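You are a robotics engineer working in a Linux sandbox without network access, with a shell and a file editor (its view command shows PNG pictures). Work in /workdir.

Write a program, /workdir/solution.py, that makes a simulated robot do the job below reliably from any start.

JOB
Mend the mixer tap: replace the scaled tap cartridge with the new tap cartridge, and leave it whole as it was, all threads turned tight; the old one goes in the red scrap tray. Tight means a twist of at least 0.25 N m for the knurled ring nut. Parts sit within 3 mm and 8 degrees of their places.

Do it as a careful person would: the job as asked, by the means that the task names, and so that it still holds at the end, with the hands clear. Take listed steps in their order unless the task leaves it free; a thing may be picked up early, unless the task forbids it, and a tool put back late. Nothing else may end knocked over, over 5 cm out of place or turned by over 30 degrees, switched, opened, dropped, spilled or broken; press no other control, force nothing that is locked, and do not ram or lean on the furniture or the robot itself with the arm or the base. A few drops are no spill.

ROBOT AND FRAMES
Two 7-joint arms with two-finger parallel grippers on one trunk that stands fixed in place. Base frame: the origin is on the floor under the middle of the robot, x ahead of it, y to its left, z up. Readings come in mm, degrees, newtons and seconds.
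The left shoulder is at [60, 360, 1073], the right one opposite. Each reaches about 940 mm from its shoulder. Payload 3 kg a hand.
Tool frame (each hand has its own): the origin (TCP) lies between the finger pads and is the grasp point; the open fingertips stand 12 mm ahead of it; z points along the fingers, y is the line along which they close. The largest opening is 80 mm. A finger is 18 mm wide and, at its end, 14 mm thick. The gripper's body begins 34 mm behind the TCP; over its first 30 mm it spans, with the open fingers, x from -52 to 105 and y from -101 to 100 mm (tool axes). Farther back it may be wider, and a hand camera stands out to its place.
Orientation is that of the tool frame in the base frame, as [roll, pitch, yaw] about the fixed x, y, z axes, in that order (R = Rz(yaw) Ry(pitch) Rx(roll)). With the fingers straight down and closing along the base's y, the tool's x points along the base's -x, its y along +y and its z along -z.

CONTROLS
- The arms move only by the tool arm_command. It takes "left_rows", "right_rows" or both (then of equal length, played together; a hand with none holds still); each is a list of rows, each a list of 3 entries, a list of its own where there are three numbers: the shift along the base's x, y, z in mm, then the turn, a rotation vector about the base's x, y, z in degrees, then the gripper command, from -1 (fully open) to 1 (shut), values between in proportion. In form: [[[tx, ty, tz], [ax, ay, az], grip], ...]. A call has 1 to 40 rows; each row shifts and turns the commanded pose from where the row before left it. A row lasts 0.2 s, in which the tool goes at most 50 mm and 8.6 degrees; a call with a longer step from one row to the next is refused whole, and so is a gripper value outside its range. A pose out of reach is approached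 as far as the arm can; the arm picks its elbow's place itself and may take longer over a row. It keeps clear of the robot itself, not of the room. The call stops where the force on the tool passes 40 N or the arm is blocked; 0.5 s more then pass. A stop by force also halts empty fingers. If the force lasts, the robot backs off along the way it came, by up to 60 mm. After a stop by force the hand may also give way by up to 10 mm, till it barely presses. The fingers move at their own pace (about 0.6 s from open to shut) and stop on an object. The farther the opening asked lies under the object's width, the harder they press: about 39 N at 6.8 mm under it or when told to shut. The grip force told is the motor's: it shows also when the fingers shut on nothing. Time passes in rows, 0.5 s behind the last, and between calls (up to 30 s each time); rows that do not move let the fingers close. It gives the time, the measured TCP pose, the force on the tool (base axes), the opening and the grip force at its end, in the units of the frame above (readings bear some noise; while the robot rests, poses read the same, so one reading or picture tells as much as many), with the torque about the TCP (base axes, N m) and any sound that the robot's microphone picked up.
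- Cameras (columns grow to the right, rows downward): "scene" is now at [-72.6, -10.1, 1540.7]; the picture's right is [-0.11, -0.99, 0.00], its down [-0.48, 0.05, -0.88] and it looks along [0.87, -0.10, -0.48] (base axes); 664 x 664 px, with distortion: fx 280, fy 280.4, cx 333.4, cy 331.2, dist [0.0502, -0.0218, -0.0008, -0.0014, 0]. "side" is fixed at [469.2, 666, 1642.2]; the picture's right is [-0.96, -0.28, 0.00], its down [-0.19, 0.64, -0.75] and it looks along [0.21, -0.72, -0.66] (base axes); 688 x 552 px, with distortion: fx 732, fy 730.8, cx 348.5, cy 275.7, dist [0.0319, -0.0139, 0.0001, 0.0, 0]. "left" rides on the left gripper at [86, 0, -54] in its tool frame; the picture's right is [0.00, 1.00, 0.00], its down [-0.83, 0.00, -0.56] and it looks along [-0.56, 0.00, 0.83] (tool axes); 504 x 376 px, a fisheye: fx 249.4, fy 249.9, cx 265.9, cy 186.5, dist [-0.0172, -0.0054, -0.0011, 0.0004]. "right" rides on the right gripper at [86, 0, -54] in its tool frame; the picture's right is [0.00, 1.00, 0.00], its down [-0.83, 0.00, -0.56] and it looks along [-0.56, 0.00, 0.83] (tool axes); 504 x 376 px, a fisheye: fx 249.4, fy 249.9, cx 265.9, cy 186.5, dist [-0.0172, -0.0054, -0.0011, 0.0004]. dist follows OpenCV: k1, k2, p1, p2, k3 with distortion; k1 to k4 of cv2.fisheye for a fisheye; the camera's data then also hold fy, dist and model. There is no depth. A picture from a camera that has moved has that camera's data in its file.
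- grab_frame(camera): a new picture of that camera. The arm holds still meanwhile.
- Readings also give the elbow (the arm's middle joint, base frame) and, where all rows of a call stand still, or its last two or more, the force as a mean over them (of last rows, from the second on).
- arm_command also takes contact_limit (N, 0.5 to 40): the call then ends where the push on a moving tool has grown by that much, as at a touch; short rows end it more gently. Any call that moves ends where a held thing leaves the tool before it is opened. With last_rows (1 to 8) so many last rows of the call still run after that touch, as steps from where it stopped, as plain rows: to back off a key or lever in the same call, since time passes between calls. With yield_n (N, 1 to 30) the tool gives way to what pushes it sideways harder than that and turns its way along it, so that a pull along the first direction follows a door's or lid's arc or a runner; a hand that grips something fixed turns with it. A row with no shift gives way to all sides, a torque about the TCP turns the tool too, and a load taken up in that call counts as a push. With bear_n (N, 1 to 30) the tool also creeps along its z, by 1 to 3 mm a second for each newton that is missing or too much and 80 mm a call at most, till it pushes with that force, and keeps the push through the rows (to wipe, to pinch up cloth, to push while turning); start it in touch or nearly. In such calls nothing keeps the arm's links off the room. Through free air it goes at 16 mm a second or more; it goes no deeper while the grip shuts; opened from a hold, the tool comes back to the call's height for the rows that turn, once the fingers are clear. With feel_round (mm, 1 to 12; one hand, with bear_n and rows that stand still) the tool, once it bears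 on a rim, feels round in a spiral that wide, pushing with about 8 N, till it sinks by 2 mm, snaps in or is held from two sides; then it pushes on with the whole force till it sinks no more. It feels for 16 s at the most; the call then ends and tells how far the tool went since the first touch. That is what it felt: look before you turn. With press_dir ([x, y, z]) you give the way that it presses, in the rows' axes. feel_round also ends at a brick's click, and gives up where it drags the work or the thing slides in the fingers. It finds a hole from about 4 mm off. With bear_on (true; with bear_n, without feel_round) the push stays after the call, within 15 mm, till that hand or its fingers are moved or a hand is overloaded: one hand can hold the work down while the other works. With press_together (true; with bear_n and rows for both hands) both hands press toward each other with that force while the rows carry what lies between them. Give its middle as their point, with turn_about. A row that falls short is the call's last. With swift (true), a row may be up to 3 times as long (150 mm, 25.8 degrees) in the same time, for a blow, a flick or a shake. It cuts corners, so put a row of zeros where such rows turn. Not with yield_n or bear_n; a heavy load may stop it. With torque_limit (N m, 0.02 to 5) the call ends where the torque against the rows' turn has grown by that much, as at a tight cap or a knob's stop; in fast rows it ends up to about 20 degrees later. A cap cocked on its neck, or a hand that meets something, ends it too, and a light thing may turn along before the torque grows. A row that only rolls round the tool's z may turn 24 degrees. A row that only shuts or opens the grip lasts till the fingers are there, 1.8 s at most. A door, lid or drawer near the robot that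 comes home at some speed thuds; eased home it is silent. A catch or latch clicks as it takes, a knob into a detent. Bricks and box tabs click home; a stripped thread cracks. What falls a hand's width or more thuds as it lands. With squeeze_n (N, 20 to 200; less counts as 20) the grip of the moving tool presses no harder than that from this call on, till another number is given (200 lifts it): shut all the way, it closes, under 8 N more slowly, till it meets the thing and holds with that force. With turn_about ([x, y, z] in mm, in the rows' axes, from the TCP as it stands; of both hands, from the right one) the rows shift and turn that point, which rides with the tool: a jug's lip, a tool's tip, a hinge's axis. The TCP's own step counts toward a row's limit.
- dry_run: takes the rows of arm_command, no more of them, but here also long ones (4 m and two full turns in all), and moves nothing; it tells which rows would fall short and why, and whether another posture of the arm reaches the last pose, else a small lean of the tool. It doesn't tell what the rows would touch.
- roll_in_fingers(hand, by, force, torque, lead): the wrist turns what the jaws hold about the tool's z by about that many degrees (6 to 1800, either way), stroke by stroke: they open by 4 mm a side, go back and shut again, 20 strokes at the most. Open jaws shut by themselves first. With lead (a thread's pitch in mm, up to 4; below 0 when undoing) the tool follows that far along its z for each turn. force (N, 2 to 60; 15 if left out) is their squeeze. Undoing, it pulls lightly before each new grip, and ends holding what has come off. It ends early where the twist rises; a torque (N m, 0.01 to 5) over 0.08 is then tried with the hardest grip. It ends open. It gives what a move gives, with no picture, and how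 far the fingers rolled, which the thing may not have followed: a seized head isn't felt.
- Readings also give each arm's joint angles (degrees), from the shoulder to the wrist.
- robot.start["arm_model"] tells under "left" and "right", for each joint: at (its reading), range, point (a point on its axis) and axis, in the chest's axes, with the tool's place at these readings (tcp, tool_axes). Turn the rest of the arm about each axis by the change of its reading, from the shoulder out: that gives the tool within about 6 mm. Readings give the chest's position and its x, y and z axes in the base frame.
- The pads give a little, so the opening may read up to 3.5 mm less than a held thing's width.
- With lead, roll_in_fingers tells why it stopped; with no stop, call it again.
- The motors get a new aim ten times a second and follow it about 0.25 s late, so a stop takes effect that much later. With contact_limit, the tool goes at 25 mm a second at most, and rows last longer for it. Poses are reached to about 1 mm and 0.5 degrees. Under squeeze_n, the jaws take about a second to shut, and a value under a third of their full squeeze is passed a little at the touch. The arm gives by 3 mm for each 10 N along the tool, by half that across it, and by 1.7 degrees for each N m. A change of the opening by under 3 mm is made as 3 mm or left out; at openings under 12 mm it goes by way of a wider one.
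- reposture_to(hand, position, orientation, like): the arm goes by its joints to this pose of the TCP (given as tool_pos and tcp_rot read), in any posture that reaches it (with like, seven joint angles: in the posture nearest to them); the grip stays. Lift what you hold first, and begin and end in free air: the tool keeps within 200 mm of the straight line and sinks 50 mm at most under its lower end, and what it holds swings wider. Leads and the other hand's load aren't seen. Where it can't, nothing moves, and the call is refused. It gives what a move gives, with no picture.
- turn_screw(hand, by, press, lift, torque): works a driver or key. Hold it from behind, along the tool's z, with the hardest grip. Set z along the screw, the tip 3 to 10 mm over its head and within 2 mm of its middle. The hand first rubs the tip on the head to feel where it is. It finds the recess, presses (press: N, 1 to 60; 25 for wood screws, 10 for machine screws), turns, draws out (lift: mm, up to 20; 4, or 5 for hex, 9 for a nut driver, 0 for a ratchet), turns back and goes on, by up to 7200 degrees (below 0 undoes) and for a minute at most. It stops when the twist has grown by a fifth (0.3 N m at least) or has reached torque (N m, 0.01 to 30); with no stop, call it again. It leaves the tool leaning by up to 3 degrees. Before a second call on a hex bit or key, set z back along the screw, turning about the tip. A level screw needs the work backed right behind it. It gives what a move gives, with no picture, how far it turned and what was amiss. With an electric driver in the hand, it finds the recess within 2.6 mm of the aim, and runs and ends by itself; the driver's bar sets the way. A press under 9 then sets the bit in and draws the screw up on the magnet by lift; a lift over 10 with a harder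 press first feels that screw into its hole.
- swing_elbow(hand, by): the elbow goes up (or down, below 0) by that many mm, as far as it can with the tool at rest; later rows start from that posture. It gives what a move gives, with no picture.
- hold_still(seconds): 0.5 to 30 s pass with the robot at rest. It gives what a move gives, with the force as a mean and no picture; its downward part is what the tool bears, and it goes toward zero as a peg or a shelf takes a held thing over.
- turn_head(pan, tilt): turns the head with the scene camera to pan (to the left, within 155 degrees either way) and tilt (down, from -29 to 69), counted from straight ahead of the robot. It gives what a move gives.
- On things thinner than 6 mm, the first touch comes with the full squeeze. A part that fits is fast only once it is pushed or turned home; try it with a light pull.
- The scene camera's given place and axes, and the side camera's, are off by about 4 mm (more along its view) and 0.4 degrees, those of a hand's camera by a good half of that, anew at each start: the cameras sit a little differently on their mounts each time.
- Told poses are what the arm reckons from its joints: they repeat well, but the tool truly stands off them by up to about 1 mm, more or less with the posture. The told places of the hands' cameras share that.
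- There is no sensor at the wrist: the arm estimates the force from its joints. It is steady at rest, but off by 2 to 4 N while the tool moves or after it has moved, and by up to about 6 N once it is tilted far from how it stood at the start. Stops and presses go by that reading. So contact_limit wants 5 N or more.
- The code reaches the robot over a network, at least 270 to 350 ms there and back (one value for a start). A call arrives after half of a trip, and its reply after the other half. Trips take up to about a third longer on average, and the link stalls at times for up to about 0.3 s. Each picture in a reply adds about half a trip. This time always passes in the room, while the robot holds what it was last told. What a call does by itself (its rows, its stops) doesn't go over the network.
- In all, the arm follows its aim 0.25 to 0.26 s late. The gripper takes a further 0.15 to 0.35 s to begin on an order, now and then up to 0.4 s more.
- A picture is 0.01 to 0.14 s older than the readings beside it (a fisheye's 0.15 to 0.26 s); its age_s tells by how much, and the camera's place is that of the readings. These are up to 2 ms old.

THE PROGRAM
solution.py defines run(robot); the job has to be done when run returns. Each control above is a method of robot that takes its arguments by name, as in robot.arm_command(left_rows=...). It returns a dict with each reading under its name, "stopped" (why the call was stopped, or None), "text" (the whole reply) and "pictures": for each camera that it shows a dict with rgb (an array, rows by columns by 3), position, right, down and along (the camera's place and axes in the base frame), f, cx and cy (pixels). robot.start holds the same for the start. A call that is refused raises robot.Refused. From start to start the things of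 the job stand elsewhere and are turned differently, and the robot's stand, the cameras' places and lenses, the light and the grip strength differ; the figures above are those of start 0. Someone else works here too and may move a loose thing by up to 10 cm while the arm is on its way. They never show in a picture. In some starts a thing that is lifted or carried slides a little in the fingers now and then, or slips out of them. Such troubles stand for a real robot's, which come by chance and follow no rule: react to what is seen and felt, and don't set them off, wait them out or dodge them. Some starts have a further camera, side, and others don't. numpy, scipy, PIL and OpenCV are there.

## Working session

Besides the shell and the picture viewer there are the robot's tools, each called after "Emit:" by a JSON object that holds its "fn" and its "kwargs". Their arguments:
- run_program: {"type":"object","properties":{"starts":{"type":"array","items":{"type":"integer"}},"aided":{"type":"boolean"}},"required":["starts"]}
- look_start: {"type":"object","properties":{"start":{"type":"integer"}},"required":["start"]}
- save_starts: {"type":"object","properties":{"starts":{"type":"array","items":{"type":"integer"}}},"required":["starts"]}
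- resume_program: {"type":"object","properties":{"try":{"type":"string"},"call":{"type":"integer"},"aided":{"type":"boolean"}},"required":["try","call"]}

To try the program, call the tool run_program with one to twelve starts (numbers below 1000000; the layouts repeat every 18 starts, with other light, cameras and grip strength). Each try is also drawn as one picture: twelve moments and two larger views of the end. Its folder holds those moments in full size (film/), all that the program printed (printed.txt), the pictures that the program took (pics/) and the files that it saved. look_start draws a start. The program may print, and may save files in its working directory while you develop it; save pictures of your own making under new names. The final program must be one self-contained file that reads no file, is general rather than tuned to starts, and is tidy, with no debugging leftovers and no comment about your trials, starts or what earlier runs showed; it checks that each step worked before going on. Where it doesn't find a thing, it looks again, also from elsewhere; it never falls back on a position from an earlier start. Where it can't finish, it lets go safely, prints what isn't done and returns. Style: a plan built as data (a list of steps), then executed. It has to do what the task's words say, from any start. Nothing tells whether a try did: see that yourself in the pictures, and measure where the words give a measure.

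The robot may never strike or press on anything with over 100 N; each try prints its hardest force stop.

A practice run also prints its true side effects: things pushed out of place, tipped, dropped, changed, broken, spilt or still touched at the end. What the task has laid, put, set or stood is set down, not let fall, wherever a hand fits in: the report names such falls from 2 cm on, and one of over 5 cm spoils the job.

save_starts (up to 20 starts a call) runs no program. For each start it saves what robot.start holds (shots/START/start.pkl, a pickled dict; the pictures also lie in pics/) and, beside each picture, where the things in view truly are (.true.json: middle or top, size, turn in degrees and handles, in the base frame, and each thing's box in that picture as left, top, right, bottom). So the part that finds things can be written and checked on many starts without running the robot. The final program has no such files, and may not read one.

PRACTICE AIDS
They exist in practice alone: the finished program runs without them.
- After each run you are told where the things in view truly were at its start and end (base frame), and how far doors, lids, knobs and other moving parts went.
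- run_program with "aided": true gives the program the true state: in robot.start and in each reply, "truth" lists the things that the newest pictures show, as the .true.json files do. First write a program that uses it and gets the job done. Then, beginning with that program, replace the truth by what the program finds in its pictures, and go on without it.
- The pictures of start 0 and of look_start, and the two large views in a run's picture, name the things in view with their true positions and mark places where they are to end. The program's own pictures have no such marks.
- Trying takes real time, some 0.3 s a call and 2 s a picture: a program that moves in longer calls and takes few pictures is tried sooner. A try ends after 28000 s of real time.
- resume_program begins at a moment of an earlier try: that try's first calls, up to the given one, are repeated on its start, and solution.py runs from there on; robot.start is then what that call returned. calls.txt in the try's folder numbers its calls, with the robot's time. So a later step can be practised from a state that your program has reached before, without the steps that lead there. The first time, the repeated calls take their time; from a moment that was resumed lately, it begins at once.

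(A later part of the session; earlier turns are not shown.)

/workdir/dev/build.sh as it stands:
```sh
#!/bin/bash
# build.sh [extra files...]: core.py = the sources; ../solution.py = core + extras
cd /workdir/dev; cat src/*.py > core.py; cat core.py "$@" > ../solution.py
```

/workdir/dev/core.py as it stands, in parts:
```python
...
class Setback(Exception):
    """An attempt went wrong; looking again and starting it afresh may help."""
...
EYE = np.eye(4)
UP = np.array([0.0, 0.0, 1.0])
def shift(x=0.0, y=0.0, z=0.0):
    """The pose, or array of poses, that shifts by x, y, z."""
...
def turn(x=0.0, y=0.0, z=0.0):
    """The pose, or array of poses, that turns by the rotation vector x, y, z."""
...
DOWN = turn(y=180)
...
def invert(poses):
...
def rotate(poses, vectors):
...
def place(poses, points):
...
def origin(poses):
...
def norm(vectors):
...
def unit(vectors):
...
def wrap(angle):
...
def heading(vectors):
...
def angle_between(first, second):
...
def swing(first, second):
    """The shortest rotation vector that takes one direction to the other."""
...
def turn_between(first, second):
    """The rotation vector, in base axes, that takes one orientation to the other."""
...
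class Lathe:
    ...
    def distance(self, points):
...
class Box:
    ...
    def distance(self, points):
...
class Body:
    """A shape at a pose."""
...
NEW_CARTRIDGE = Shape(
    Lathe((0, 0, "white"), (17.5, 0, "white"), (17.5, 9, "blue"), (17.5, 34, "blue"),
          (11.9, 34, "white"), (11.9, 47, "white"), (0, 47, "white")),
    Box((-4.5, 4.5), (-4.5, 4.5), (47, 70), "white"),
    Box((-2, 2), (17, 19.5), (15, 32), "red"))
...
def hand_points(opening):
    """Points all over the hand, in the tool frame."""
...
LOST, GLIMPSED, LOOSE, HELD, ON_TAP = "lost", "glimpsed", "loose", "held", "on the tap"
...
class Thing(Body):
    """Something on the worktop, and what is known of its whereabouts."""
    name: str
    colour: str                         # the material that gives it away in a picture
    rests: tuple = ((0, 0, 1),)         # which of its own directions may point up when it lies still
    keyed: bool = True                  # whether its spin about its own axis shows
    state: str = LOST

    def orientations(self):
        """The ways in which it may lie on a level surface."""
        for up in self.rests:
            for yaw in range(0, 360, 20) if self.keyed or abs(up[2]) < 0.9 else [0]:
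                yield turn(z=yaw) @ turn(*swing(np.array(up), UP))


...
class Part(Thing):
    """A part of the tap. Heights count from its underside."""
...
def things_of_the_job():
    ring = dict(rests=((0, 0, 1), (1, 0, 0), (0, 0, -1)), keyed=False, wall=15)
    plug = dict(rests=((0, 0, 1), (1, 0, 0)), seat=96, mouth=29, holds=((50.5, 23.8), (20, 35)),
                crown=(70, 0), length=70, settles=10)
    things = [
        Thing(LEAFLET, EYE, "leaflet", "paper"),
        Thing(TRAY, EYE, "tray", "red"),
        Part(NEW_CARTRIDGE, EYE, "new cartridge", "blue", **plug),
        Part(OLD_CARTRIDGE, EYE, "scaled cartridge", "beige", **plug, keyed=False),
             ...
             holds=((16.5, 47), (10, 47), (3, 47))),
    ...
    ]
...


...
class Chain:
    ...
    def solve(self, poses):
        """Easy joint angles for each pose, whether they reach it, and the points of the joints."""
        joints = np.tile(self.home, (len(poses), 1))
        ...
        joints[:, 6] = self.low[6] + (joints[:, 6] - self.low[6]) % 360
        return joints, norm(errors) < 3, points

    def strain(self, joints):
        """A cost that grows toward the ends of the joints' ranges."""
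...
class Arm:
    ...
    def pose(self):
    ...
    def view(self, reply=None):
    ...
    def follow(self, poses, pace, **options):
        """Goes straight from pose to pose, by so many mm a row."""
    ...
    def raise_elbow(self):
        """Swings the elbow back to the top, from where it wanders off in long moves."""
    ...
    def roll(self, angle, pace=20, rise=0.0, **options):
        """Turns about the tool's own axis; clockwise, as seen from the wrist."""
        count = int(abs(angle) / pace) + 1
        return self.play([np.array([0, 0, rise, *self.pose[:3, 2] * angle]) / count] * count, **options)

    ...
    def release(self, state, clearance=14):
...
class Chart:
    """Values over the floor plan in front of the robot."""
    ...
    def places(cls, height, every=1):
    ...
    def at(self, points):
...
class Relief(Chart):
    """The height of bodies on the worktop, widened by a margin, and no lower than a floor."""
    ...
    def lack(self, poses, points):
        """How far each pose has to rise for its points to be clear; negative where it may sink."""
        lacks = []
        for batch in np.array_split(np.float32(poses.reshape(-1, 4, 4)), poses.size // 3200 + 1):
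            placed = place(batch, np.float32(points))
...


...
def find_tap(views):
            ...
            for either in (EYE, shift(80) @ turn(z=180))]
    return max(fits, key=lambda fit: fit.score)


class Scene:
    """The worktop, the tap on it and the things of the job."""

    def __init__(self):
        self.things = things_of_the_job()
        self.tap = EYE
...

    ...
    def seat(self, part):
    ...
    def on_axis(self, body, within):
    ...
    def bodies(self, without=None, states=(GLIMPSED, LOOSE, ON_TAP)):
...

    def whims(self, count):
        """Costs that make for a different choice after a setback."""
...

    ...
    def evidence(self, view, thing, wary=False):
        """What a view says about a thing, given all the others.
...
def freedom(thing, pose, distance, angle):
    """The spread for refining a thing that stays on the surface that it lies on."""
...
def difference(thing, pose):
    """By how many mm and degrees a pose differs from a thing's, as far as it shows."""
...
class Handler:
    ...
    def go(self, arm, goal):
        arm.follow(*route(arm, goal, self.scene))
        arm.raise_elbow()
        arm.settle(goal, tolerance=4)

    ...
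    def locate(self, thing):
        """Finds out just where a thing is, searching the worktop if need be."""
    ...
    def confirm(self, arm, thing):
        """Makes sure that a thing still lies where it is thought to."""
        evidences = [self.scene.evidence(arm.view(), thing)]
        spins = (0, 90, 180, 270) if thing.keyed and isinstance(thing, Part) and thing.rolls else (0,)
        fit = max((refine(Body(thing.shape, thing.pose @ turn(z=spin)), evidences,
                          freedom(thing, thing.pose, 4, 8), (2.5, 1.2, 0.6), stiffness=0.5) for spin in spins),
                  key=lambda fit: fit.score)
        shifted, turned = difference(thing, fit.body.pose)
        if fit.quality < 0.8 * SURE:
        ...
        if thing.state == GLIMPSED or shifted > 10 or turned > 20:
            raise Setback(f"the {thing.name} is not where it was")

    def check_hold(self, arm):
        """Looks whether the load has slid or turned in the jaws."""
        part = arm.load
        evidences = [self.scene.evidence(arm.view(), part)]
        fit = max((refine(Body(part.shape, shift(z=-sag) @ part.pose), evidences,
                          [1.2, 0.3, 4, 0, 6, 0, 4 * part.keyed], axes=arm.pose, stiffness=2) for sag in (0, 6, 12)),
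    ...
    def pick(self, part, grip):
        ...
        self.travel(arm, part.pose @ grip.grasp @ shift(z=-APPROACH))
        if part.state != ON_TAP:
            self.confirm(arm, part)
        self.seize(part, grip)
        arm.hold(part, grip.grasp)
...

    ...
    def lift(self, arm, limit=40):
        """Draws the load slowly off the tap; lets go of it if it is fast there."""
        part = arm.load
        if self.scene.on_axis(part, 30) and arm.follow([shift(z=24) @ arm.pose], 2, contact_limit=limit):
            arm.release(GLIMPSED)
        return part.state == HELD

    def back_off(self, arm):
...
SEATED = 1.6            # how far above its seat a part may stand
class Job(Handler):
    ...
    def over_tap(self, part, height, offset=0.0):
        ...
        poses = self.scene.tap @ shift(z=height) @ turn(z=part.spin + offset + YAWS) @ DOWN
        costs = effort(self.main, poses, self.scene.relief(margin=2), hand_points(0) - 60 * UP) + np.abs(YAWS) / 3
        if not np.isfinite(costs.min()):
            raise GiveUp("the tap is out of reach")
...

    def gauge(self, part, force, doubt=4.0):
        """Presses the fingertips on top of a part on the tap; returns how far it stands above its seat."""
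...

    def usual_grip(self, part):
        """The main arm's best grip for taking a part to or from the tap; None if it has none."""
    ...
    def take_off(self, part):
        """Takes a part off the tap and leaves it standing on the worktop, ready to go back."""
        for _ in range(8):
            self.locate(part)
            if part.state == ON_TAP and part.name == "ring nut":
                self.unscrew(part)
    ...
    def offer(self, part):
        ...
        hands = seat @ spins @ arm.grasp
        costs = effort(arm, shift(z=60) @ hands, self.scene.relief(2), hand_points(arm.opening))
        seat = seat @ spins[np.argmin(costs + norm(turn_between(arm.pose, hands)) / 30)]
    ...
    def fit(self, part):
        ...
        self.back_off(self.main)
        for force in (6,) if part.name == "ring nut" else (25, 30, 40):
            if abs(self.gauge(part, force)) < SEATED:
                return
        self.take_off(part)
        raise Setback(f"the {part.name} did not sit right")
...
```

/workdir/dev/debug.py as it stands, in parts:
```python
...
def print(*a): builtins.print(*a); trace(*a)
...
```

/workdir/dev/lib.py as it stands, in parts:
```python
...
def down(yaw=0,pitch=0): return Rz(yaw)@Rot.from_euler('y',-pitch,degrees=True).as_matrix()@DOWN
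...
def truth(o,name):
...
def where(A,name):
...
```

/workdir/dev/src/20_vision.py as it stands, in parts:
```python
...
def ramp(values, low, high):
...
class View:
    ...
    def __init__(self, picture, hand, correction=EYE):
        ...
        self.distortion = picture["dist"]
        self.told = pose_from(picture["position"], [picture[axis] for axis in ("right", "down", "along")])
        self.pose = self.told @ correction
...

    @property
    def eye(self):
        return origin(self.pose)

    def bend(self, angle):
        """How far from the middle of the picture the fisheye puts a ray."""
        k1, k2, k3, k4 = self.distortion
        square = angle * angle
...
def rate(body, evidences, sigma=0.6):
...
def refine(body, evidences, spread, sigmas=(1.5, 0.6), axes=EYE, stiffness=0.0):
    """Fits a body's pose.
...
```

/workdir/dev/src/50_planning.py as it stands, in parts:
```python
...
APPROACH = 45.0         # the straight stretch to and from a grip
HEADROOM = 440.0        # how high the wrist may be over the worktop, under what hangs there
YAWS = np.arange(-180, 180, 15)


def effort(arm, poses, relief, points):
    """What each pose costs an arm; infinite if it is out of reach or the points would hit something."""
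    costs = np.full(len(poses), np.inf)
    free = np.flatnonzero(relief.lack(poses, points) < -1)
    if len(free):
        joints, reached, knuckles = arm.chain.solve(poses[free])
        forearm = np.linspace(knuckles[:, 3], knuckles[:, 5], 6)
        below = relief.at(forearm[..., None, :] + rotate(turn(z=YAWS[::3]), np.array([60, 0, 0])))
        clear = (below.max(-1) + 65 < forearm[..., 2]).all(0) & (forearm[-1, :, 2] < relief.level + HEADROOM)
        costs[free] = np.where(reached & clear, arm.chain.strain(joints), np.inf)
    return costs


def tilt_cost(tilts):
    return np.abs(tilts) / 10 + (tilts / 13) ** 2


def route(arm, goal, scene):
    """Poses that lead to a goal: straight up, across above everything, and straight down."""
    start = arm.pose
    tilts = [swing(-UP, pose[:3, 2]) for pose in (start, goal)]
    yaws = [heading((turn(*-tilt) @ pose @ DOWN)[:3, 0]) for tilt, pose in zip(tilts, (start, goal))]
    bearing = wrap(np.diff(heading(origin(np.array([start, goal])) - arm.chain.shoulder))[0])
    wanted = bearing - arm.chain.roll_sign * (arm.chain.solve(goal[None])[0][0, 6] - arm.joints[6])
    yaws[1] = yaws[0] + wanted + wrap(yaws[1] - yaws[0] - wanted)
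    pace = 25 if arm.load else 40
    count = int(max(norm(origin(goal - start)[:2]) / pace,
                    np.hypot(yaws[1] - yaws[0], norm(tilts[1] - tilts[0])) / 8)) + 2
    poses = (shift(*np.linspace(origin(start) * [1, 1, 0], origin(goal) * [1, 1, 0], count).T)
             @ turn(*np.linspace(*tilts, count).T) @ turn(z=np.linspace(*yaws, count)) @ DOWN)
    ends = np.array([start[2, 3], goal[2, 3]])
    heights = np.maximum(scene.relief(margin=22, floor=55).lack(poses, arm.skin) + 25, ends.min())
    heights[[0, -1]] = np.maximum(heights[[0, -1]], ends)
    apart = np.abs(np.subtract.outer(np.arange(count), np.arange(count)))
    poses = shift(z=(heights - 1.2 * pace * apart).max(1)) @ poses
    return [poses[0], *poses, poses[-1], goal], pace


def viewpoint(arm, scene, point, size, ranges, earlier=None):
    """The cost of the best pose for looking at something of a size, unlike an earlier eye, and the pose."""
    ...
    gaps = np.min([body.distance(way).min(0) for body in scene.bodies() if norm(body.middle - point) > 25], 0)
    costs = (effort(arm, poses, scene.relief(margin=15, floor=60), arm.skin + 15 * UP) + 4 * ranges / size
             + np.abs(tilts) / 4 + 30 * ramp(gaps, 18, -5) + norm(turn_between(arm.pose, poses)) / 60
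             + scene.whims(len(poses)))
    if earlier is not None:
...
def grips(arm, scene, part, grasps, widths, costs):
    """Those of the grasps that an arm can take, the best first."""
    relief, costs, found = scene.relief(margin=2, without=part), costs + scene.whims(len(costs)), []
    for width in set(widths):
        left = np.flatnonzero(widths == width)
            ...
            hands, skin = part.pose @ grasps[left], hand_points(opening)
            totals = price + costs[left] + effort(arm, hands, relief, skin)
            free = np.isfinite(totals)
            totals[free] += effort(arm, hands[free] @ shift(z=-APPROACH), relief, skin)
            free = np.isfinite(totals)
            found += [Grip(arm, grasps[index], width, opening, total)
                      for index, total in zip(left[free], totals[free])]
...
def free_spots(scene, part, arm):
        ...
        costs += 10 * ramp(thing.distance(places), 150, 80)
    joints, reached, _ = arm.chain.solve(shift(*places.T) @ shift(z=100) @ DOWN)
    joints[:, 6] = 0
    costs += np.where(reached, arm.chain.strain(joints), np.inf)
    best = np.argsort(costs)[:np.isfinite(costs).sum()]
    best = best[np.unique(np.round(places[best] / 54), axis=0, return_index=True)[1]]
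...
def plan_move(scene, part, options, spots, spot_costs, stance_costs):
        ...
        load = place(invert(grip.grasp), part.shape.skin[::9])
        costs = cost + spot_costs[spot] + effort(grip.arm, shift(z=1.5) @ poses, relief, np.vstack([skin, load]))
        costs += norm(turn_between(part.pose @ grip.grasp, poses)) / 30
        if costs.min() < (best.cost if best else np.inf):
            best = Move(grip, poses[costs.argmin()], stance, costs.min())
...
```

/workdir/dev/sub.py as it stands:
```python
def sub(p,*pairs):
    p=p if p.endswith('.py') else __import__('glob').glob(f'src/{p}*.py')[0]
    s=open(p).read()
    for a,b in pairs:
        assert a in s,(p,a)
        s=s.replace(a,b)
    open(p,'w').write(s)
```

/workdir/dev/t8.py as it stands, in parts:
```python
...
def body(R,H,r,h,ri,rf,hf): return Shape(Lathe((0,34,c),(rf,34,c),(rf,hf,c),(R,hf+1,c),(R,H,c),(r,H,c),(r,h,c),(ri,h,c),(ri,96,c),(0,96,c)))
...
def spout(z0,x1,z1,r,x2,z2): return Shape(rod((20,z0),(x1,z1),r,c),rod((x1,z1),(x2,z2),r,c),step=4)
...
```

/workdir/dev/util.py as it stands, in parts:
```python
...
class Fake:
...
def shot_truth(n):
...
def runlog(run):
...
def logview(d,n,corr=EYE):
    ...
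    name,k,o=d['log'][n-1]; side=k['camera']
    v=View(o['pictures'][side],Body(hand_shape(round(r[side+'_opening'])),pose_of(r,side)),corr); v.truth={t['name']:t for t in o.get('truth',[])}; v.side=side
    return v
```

View /workdir/dev/m.png

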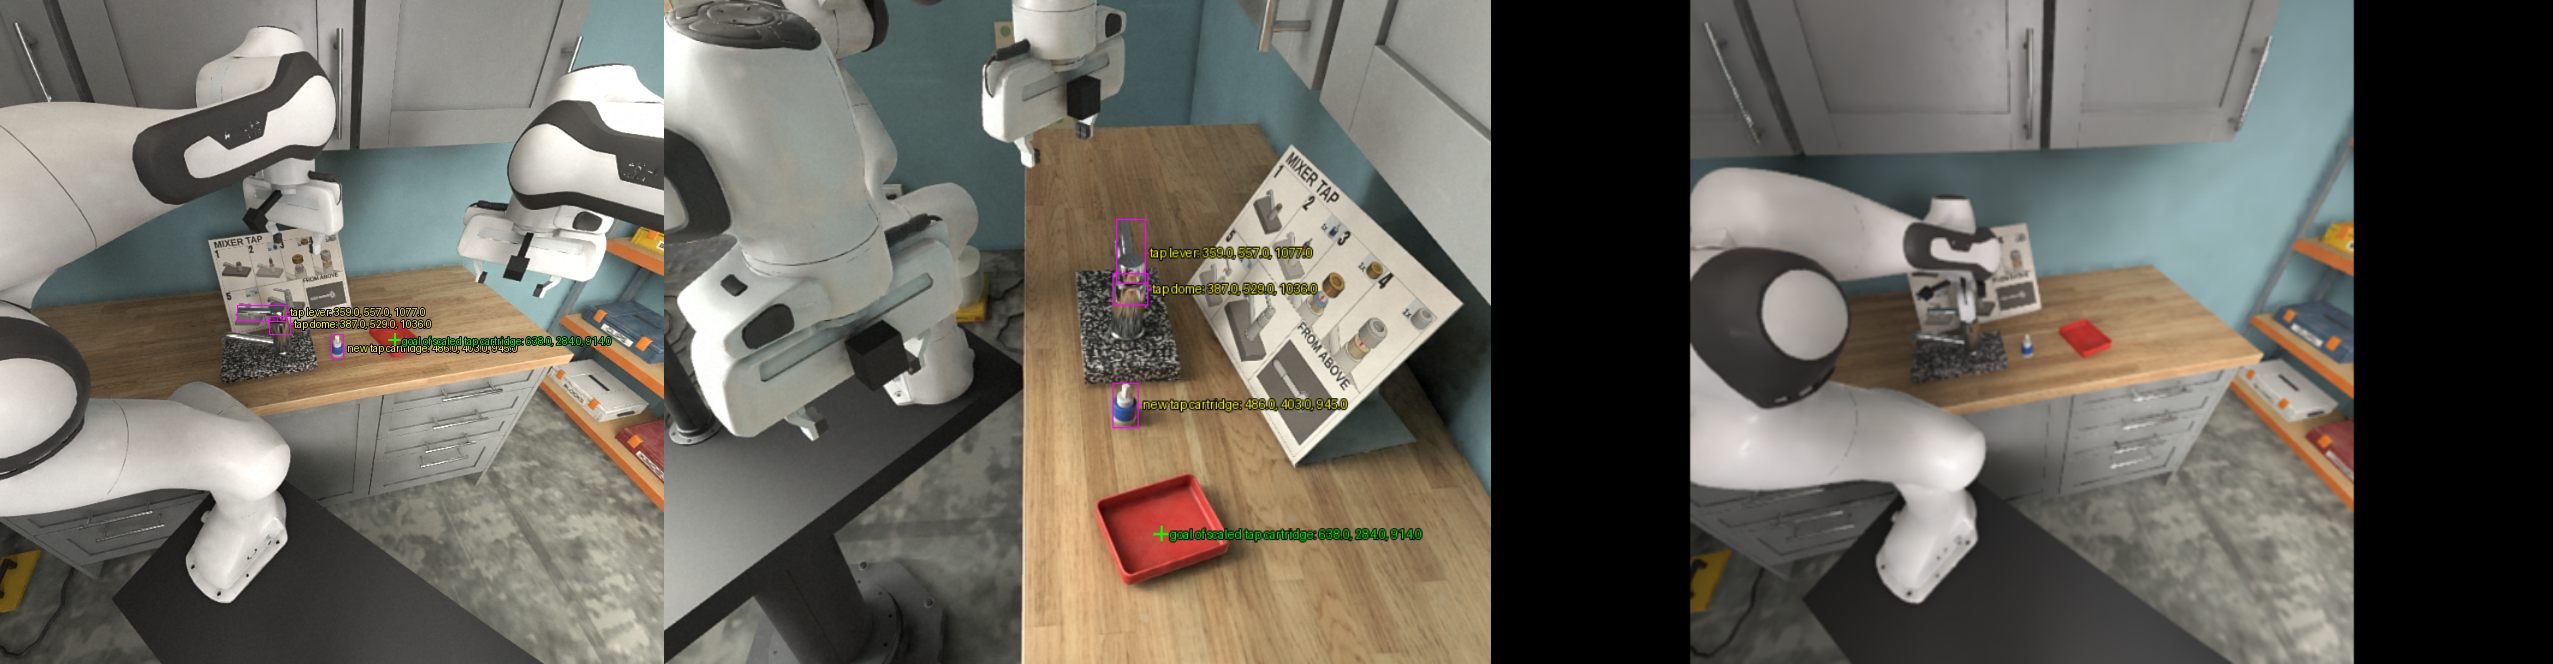

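```bash
cd /workdir/dev; rm -f m.png; cat > t20.py <<'E'
from util import *
def proj(p,P):
    R=np.array([p['right'],p['down'],p['along']]); K=np.array([[p['f'],0,p['cx']],[0,p['fy'],p['cy']],[0,0,1]])
    C=(P-np.array(p['position']))@R.T; C=C[(C[:,2]>50)&(np.hypot(C[:,0],C[:,1])<1.5*C[:,2])]
    if not len(C): return []
    return cv2.projectPoints(C,np.zeros(3),np.zeros(3),K,np.array(p['dist']))[0][:,0]
ims=[]
for n,cam in ((2,'scene'),(2,'side'),(17,'scene'),(17,'side'),(16,'scene'),(10,'scene')):
    s=Fake(n).start
    if cam not in s['pictures']: continue
    p=s['pictures'][cam]; im=np.ascontiguousarray(np.uint8(p['rgb'])[...,::-1]); T=shot_truth(n)
    a=45 if n==2 else 0; F=turn(z=a); y=np.arange(-900,900,25.)
    for x,z,c in ((498,910,(0,255,0)),(548,910,(255,255,0)),(818,1420,(0,0,255)),(868,1420,(255,0,255))):
        for u in proj(p,place(F,np.stack([0*y+x,y,0*y+z],-1))): cv2.circle(im,tuple(int(v) for v in u),1,c,-1)
    cv2.putText(im,f'{n} {cam}',(5,20),0,.7,(0,255,255),2)
    ims.append(cv2.resize(im,(660,int(660*im.shape[0]/im.shape[1]))))
ims=[np.pad(i,((0,660-i.shape[0]),(0,0),(0,0))) for i in ims]
while len(ims)%3: ims.append(0*ims[0])
cv2.imwrite('m.png',np.vstack([np.hstack(ims[i:i+3]) for i in range(0,len(ims),3)]))
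E
python3 t20.py
```

```text
(no output)
```

View /workdir/dev/m.png

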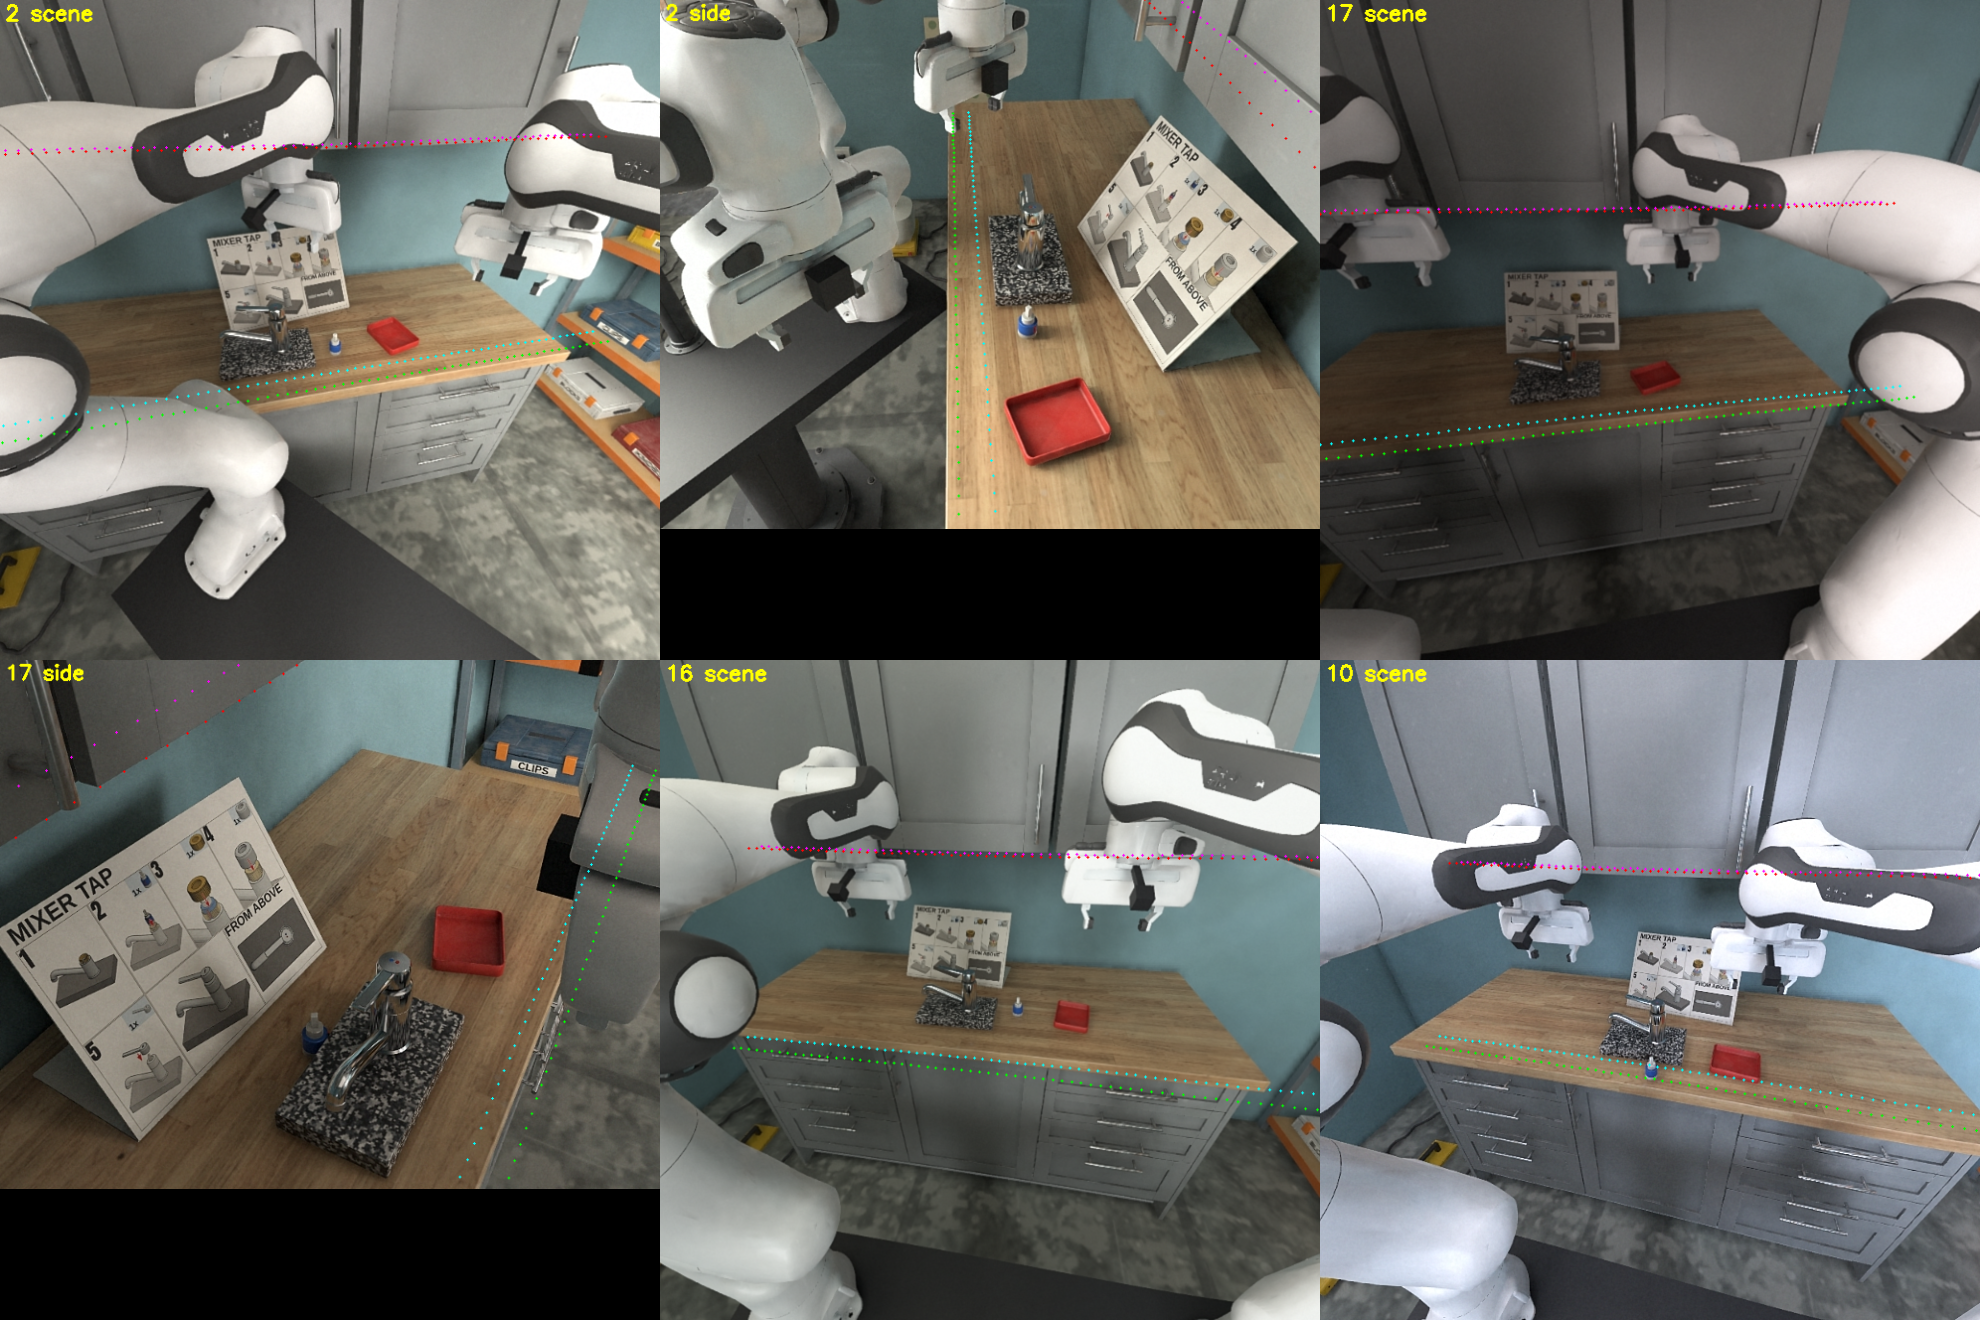

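```bash
cd /workdir/dev; cat > t21.py <<'E'
# scores of the four spins of the new cartridge in logged close views
from util import *
def scene_of(d,c):
    s=Scene(); s.tap=c['tap']
    for k,(p,st) in c['things'].items(): s.things[k].pose,s.things[k].state=p,st
    s.wood,inl,s.speckle=d['charts']; s.wood=np.float32(s.wood); s.inland=Chart(inl)
    return s
if __name__=='__main__':
  for run in sys.argv[1:]:
    d=runlog(run); k=0
    for c in d['cases']:
        if c['thing']!='new cartridge' or c['kind'] not in('confirm','inspect') or not c['n']: continue
        k+=1
        if k>6: break
        s=scene_of(d,c); v=logview(d,c['n'],c['corr']); t=v.truth.get('new tap cartridge')
        if not t or t.get('tilt',0)>5: continue
        th=s.things['new cartridge']; ev=[s.evidence(v,th)]
        P=shift(*t['centre'])@turn(z=t['yaw']+180)@shift(z=-35)
        az=wrap(heading(place(invert(P),v.eye)[0])-90)
        f=[refine(Body(th.shape,P@turn(z=a)),ev,freedom(th,P,4,8),(2.5,1.2,.6),stiffness=.5) for a in (0,90,180,270)]
        print(run,c['kind'],c['n'],c['side'][0],'key az %4.0f range %.0f'%(az,norm(v.eye-origin(P))),np.array([x.score for x in f]).round(1),'q %.2f'%f[0].quality,'err %.1f'%difference(Thing(th.shape,P,'',''),f[0].body.pose)[1] if 0 else turn_between(P,f[0].body.pose)[2].round(1))
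E
python3 t21.py 021_start17 021_start5 021_start11 021_start16 021_start2 021_start10
```

```text
021_start17 inspect 81 l key az  176 range 181 [56.3 54.7 53.  56.2] q 0.75 -1.1
021_start17 inspect 83 l key az  -64 range 180 [59.8 58.3 58.9 56.3] q 0.95 0.2
021_start17 confirm 85 l key az  162 range 170 [56.9 54.  54.6 57.2] q 0.75 -2.4
021_start17 confirm 88 l key az  159 range 169 [57.2 53.7 54.5 57.1] q 0.75 -1.7
021_start17 confirm 91 l key az  159 range 169 [57.  53.5 54.4 57.1] q 0.75 -1.3
021_start5 inspect 87 r key az -134 range 184 [80.4 80.9 79.9 79.6] q 1.07 -0.7
021_start5 inspect 89 r key az  120 range 184 [82.3 80.  80.6 82.4] q 1.07 0.3
021_start5 confirm 93 l key az   36 range 169 [74.7 61.4 62.6 63.3] q 0.81 -0.0
021_start5 confirm 96 l key az   30 range 167 [77.1 64.3 65.3 66.2] q 0.84 -0.0
021_start5 confirm 104 l key az   31 range 166 [95.6 83.  83.7 84.2] q 1.03 -0.6
021_start5 confirm 106 l key az   -1 range 175 [82.1 74.4 74.6 72.4] q 1.00 -0.7
021_start11 inspect 84 l key az -159 range 178 [57.3 57.6 56.5 54.4] q 0.88 5.4
021_start11 inspect 86 l key az  -38 range 178 [63.6 58.2 59.6 57.8] q 0.76 -0.7
021_start11 confirm 88 l key az  153 range 171 [41.8 37.2 41.  41.4] q 0.72 -0.1
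021_start11 confirm 91 l key az  -14 range 170 [69.2 62.5 62.9 61.3] q 0.83 0.3
021_start16 inspect 86 l key az  143 range 167 [95.5 96.2 92.8 96.1] q 1.12 -0.6
021_start16 inspect 88 l key az   36 range 181 [56.8 56.  56.2 56.2] q 1.11 0.4
021_start16 confirm 90 l key az   18 range 171 [79.9 70.2 75.1 74.3] q 0.95 -0.7
021_start2 inspect 97 l key az -143 range 181 [84.1 83.4 83.4 81.8] q 1.11 -1.2
021_start2 inspect 99 l key az  113 range 181 [72.2 70.2 69.4 72.5] q 0.94 -0.9
021_start2 confirm 101 l key az   37 range 174 [76.9 70.2 71.9 70.8] q 0.91 0.2
021_start10 inspect 83 l key az   19 range 178 [49.9 39.  43.9 44.3] q 0.62 0.1
021_start10 inspect 85 l key az  126 range 181 [74.4 75.1 74.1 75.4] q 0.98 2.0
021_start10 confirm 87 l key az    0 range 167 [49.  39.6 43.6 40.5] q 0.60 0.6
021_start10 inspect 96 l key az   17 range 180 [71.8 62.6 66.3 66. ] q 0.89 0.2
021_start10 inspect 98 l key az  124 range 181 [64.9 63.1 62.1 65.2] q 0.85 3.5
021_start10 confirm 100 l key az    3 range 168 [69.3 60.4 61.6 60.8] q 0.84 -0.5
```

```bash
cd /workdir/dev; cp -r src src_021; python3 - <<'E'
from sub import sub
# ---- arms
sub('30',
('''"""Easy joint angles for each pose, whether they reach it, and the points of the joints."""''',
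 '''"""Easy joint angles for each pose, by how much they miss it, and the points of the joints."""'''),
('return joints, norm(errors) < 3, points','return joints, norm(errors), points'),
('count = int(abs(angle) / pace) + 1','count = int(max(abs(angle) / pace, 3 * abs(rise))) + 1'))
# ---- things
sub('25',
('''        Part(NEW_CARTRIDGE, EYE, "new cartridge", "blue", **plug),''','''        Part(NEW_CARTRIDGE, EYE, "new cartridge", "blue", **plug, leeway=45, key=(0, 1, 0)),'''),
('''    state: str = LOST

''','''    key: tuple = ()                     # the side with the one mark that tells its quarter turns apart
    state: str = LOST

'''))
# ---- scene
sub('40',
('''class Scene:
    """The worktop, the tap on it and the things of the job."""

''','''class Scene:
    """The worktop, the tap on it and the things of the job."""
    CABINETS = (258.0, 510.0)       # how far behind the worktop's front and over it the wall cabinets hang

'''),
('''    def whims(self, count):''','''    def headroom(self, points):
        """How far points are from the wall cabinets. The tap's slab stands square to the worktop."""
        tap, across = origin(self.tap), self.tap[:3, 1]
        inward = across * np.sign(across @ tap)
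        front = 2.0 * np.count_nonzero(self.inland.at(tap - np.arange(0, 300, 2)[:, None] * inward))
        return np.maximum(self.CABINETS[0] - front - (points - tap) @ inward,
                          self.CABINETS[1] + self.level - points[..., 2])

    def whims(self, count):'''),
('''    return max(fits, key=lambda fit: fit.score)


def freedom''','''    best = max(fits, key=lambda fit: fit.score)
    return max(quarter_turns(best.body, evidences), key=lambda fit: fit.score) if thing.key else best


def quarter_turns(body, evidences):
    return [rate(Body(body.shape, body.pose @ turn(z=spin)), evidences) for spin in (0, 90, 180, 270)]


def freedom'''))
# ---- planning
s=open('src/50_planning.py').read()
a=s.index('HEADROOM = '); b=s.index('def viewpoint')
s=s[:a]+'''YAWS = np.arange(-180, 180, 15)
WRIST_TOP = rotate(turn(z=YAWS[::2]), np.array([46.0, 0.0, -290.0]))


def posture(arm, scene, poses, relief):
    """The joint angles for each pose, and by how many mm the arm falls short or runs out of room."""
    joints, misses, knuckles = arm.chain.solve(poses)
    forearm = np.linspace(knuckles[:, 3], knuckles[:, 5], 6)
    below = relief.at(forearm[..., None, :] + rotate(turn(z=YAWS[::3]), np.array([60, 0, 0]))).max(-1)
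    return joints, np.max([misses - 3, (below + 65 - forearm[..., 2]).max(0), 0 * misses,
                           65 - scene.headroom(forearm).min(0),
                           8 - scene.headroom(place(poses, WRIST_TOP)).min(-1)], axis=0)


def effort(arm, scene, poses, relief, points):
    """What each pose costs an arm; infinite if it is out of reach or the points would hit something."""
    costs = np.full(len(poses), np.inf)
    free = np.flatnonzero(relief.lack(poses, points) < -1)
    if len(free):
        joints, want = posture(arm, scene, poses[free], relief)
        costs[free] = np.where(want > 0, np.inf, arm.chain.strain(joints))
    return costs


def tilt_cost(tilts):
    return np.abs(tilts) / 10 + (tilts / 13) ** 2


def glide(arm, corners, goal, relief, clearance):
    """Poses along a line on the floor plan that turn the tool to a goal's axes, above everything."""
    start = arm.pose
    tilts = [swing(-UP, pose[:3, 2]) for pose in (start, goal)]
    yaws = [heading((turn(*-tilt) @ pose @ DOWN)[:3, 0]) for tilt, pose in zip(tilts, (start, goal))]
    bearing = wrap(np.diff(heading(corners[[0, -1]] - arm.chain.shoulder[:2]))[0])
    wanted = bearing - arm.chain.roll_sign * (arm.chain.solve(goal[None])[0][0, 6] - arm.joints[6])
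    yaws[1] = yaws[0] + wanted + wrap(yaws[1] - yaws[0] - wanted)
    lengths = np.cumsum(norm(np.diff(corners, axis=0, prepend=corners[:1])) + 1e-6)
    count = int(max(lengths[-1] / arm.pace, np.hypot(yaws[1] - yaws[0], norm(tilts[1] - tilts[0])) / 8)) + 2
    x, y = (np.interp(np.linspace(0, lengths[-1], count), lengths, values) for values in corners.T)
    poses = shift(x, y) @ turn(*np.linspace(*tilts, count).T) @ turn(z=np.linspace(*yaws, count)) @ DOWN
    ends = np.array([start[2, 3], goal[2, 3]])
    heights = np.maximum(relief.lack(poses, arm.skin) + clearance, min(*ends, relief.level + 195))
    heights[[0, -1]] = np.maximum(heights[[0, -1]], ends)
    apart = np.abs(np.subtract.outer(np.arange(count), np.arange(count)))
    return shift(z=(heights - 1.2 * arm.pace * apart).max(1)) @ poses


def route(arm, goal, scene):
    """Poses that lead to a goal: straight up, across, and straight down.

    Where the arm would lack reach or headroom, the way bends toward the shoulder or passes closer.
    """
    shoulder, ends = arm.chain.shoulder[:2], origin(np.array([arm.pose, goal]))[:, :2]
    radii, routes = norm(ends - shoulder), []
    for clearance in (24, 10):
        relief = scene.relief(margin=clearance, floor=55)
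        for bend in (0, 50, 100, 160, 230, 300):
            bends = shoulder + unit(ends - shoulder) * np.minimum(radii, max(radii.max() - bend, 300))[:, None]
            poses = glide(arm, np.array([ends[0], *bends, ends[1]]), goal, relief, clearance)
            routes.append((posture(arm, scene, poses, relief)[1].max(), [poses[0], *poses, poses[-1], goal]))
            if routes[-1][0] == 0:
                return routes[-1][1]
    return min(routes, key=lambda found: found[0])[1]


'''+s[b:]
open('src/50_planning.py','w').write(s)
sub('50',
('effort(arm, poses, scene.relief(margin=15, floor=60), arm.skin + 15 * UP) + 4 * ranges / size\n             + np.abs(tilts) / 4 + 30 * ramp(gaps, 18, -5) + norm(turn_between(arm.pose, poses)) / 60\n             + scene.whims(len(poses)))',
 'effort(arm, scene, poses, scene.relief(margin=15, floor=60), arm.skin + 15 * UP)\n             + 4 * ranges / size + np.abs(tilts) / 4 + 30 * ramp(gaps, 18, -5)\n             + norm(turn_between(arm.pose, poses)) / 60 + scene.whims(len(poses)))'),
('''    """Those of the grasps that an arm can take, the best first."""
    relief, costs, found = scene.relief(margin=2, without=part), costs + scene.whims(len(costs)), []
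''','''    """Those of the grasps that an arm can take, the best first. The last stretch may go under the spout."""
    slab, tap, *others = scene.bodies(without=part)
    relief, beside_tap = scene.relief(margin=2, without=part), Relief([slab, *others], scene.level, margin=2)
    costs, found = costs + scene.whims(len(costs)), []
'''),
('''            totals = price + costs[left] + effort(arm, hands, relief, skin)
            free = np.isfinite(totals)
            totals[free] += effort(arm, hands[free] @ shift(z=-APPROACH), relief, skin)
            free = np.isfinite(totals)
''','''            totals = price + costs[left] + effort(arm, scene, hands, beside_tap, skin)
            free = np.flatnonzero(np.isfinite(totals))
            totals[free] += effort(arm, scene, hands[free] @ shift(z=-APPROACH), relief, skin)
            free = np.flatnonzero(np.isfinite(totals))
            for index in free[relief.lack(hands[free], skin) > -1]:
                gap = tap.distance(place(hands[index] @ shift(z=[0, -20]), skin).reshape(-1, 3)).min()
                totals[index] += 20 - gap if gap > 2.5 else np.inf
            free = np.isfinite(totals)
'''),
('''    joints, reached, _ = arm.chain.solve(shift(*places.T) @ shift(z=100) @ DOWN)
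    joints[:, 6] = 0
    costs += np.where(reached, arm.chain.strain(joints), np.inf)
''','''    above = shift(*places.T) @ shift(z=100) @ DOWN
    joints, misses, _ = arm.chain.solve(above)
    joints[:, 6] = 0
    costs += np.where(misses < 3, arm.chain.strain(joints), np.inf)
    costs += 8 * ramp(scene.headroom(places + scene.CABINETS[1] * UP + 100 * UP), 55, 0)
'''),
('''        costs = cost + spot_costs[spot] + effort(grip.arm, shift(z=1.5) @ poses, relief, np.vstack([skin, load]))
        costs += norm(turn_between(part.pose @ grip.grasp, poses)) / 30
''','''        costs = effort(grip.arm, scene, shift(z=1.5) @ poses, relief, np.vstack([skin, load]))
        costs += cost + spot_costs[spot] + norm(turn_between(part.pose @ grip.grasp, poses)) / 30
'''))
sub('50',('''    above = shift(*places.T) @ shift(z=100) @ DOWN
    joints, misses, _ = arm.chain.solve(above)''','''    joints, misses, _ = arm.chain.solve(shift(*places.T) @ shift(z=100) @ DOWN)'''),
('scene.headroom(places + scene.CABINETS[1] * UP + 100 * UP)','scene.headroom(places + 600 * UP)'))
sub('30',('''    @property
    def opening(self):''','''    @property
    def pace(self):
        """How many mm a row it travels."""
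        return 25 if self.load else 40

    @property
    def opening(self):'''))
sub('40',('''        lacks = []
        for batch''','''        lacks = []
        for batch'''))
# ---- handling
sub('60',
('''        arm.follow(*route(arm, goal, self.scene))
        arm.raise_elbow()
''','''        arm.follow(route(arm, goal, self.scene), arm.pace)
        arm.raise_elbow()
        if arm.misses(goal) > 25:
            raise Setback(f"the {arm.side} arm went astray")
'''),
('''        evidences = [self.scene.evidence(arm.view(), thing)]
        spins = (0, 90, 180, 270) if thing.keyed and isinstance(thing, Part) and thing.rolls else (0,)
        fit = max((refine(Body(thing.shape, thing.pose @ turn(z=spin)), evidences,
                          freedom(thing, thing.pose, 4, 8), (2.5, 1.2, 0.6), stiffness=0.5) for spin in spins),
                  key=lambda fit: fit.score)
''','''        view = arm.view()
        evidences = [self.scene.evidence(view, thing)]
        fit = refine(thing, evidences, freedom(thing, thing.pose, 4, 8), (2.5, 1.2, 0.6), stiffness=0.5)
'''),
('''            raise Setback(f"the {thing.name} is not where it was")
''','''            raise Setback(f"the {thing.name} is not where it was")
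        if thing.key and angle_between(place(invert(thing.pose), view.eye)[0] * [1, 1, 0], thing.key) < 55:
            scores = np.array([turned.score for turned in quarter_turns(fit.body, evidences)])
            if scores.argmax():
                thing.pose = thing.pose @ turn(z=90 * (scores + [0, 3, 0, 0]).argmax())
                raise Setback(f"the key of the {thing.name} is on another side")
'''),
('''        if part.state != ON_TAP:
            part.state = GLIMPSED
        raise Setback(f"the jaws did not''','''        if part.state != ON_TAP:
            part.state = GLIMPSED
        raise Setback(f"the jaws did not'''),
('''        """Draws the load slowly off the tap; lets go of it if it is fast there."""
        part = arm.load
        if self.scene.on_axis(part, 30) and arm.follow([shift(z=24) @ arm.pose], 2, contact_limit=limit):
            arm.release(GLIMPSED)
        return part.state == HELD
''','''        """Draws the load slowly off the tap, or out from under the spout; lets go of it if it is fast."""
        part, scene = arm.load, self.scene
        if scene.on_axis(part, 30):
            if arm.follow([shift(z=24) @ arm.pose], 2, contact_limit=limit):
                arm.release(GLIMPSED)
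        elif Relief(scene.bodies()[1:2], scene.level, margin=2).lack(arm.pose, arm.skin) > 15:
            outward = -unit(arm.pose[:3, 2] * [1, 1, 0])
            arm.follow([shift(*length * outward + 3 * UP) @ arm.pose for length in (0, 55)], 8)
        return part.state == HELD
'''))
# ---- job
sub('70',
('''        costs = effort(self.main, poses, self.scene.relief(margin=2), hand_points(0) - 60 * UP) + np.abs(YAWS) / 3
''','''        costs = effort(self.main, self.scene, poses, self.scene.relief(margin=2), hand_points(0) - 60 * UP)
        costs += np.abs(YAWS) / 3
'''),
('effort(arm, shift(z=60) @ hands, self.scene.relief(2)','effort(arm, self.scene, shift(z=60) @ hands, self.scene.relief(2)'),
('''    def usual_grip(self, part):''','''    def feel(self, part, force=6, doubt=4.0):
        """Finds out by touch how a part sits on the tap; returns whether it is home."""
        excess = self.gauge(part, force, doubt)
        part.pose = shift(z=excess) @ self.scene.seat(part)
        if excess < -3:
            part.state = LOST
        return abs(excess) < SEATED

    def usual_grip(self, part):'''),
('''        for force in (6,) if part.name == "ring nut" else (25, 30, 40):
            if abs(self.gauge(part, force)) < SEATED:
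                return
''','''        for force in (6,) if part.name == "ring nut" else (25, 30, 36):
            if part.state == ON_TAP and self.feel(part, force):
                return
'''),
('''        for _ in range(8):
            self.locate(part)
            if part.state == ON_TAP and part.name == "ring nut":''','''        if part.state == ON_TAP and self.scene.setbacks:
            self.feel(part, doubt=15)
        for _ in range(8):
            self.locate(part)
            if part.state == ON_TAP and part.name == "ring nut":'''))
E
./build.sh debug.py; cat t13.py; cat t17.py | head -40
```

```text
from util import *
import core
for n in SHOTS[:18]:
    r=Fake(n); r.Refused=KeyError; j=Job(r); t=time.time(); j.survey(); s=j.scene
    msg=[f"{k[:4]}:{t.state[:2]}" for k,t in list(s.things.items())[:3]]
    f=find_tap([a.first_view for a in j.arms]); msg.append('q %.2f'%f.quality)
    for name in('lever','dome','ring nut'):
        p=s.things[name]; g=j.usual_grip(p) if name!='ring nut' else Grip(j.main,p.usual_grasp(),47,65,0)
        if not g: msg.append('NO GRIP '+name); continue
        m=plan_move(s,p,[g],*free_spots(s,p,j.main),(0,100,200,300))
        p.pose=m.pose@invert(g.grasp); p.state=LOOSE; msg.append(f"{(origin(p.pose)-origin(s.tap))[:2].round()} y{heading((m.pose@DOWN)[:3,0]):.0f} c{m.cost:.0f}")
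    p=s.things['scaled cartridge']; tray=s.things['tray']; x,y=grid([-15,0,15],[-25,0,25]); t=time.time(); O=j.options(p)
    m=plan_move(s,p,O,place(tray.pose,np.stack([x,y,0*x+4],-1)),np.hypot(x,y)/4,(0,20,20,60))
    msg.append(m and f"tray {m.grip.arm.side} pick {angle_between((p.pose@m.grip.grasp)[:3,2],-UP):.0f} tilt {angle_between(m.pose[:3,2],-UP):.0f} st{m.stance} c{m.cost:.0f} {time.time()-t:.1f}s")
    p.state=LOST; g=j.usual_grip(s.things['new cartridge']); msg.append(g and f"new c{g.cost:.0f} o{g.opening}")
    print(n,*msg,flush=True)
from util import *
ims=[]
for n in map(int,sys.argv[1:]):
    r=Fake(n); j=Job(r); j.survey(); s=j.scene; L=s.things['leaflet']
    print(n,L.state,origin(invert(s.tap)@L.pose),origin(L.pose),heading(L.pose[:3,0]))
    for a in j.arms: ims.append(draw(a.first_view,s.bodies(),scale=.95))
tile(ims,'m.png',4)
```

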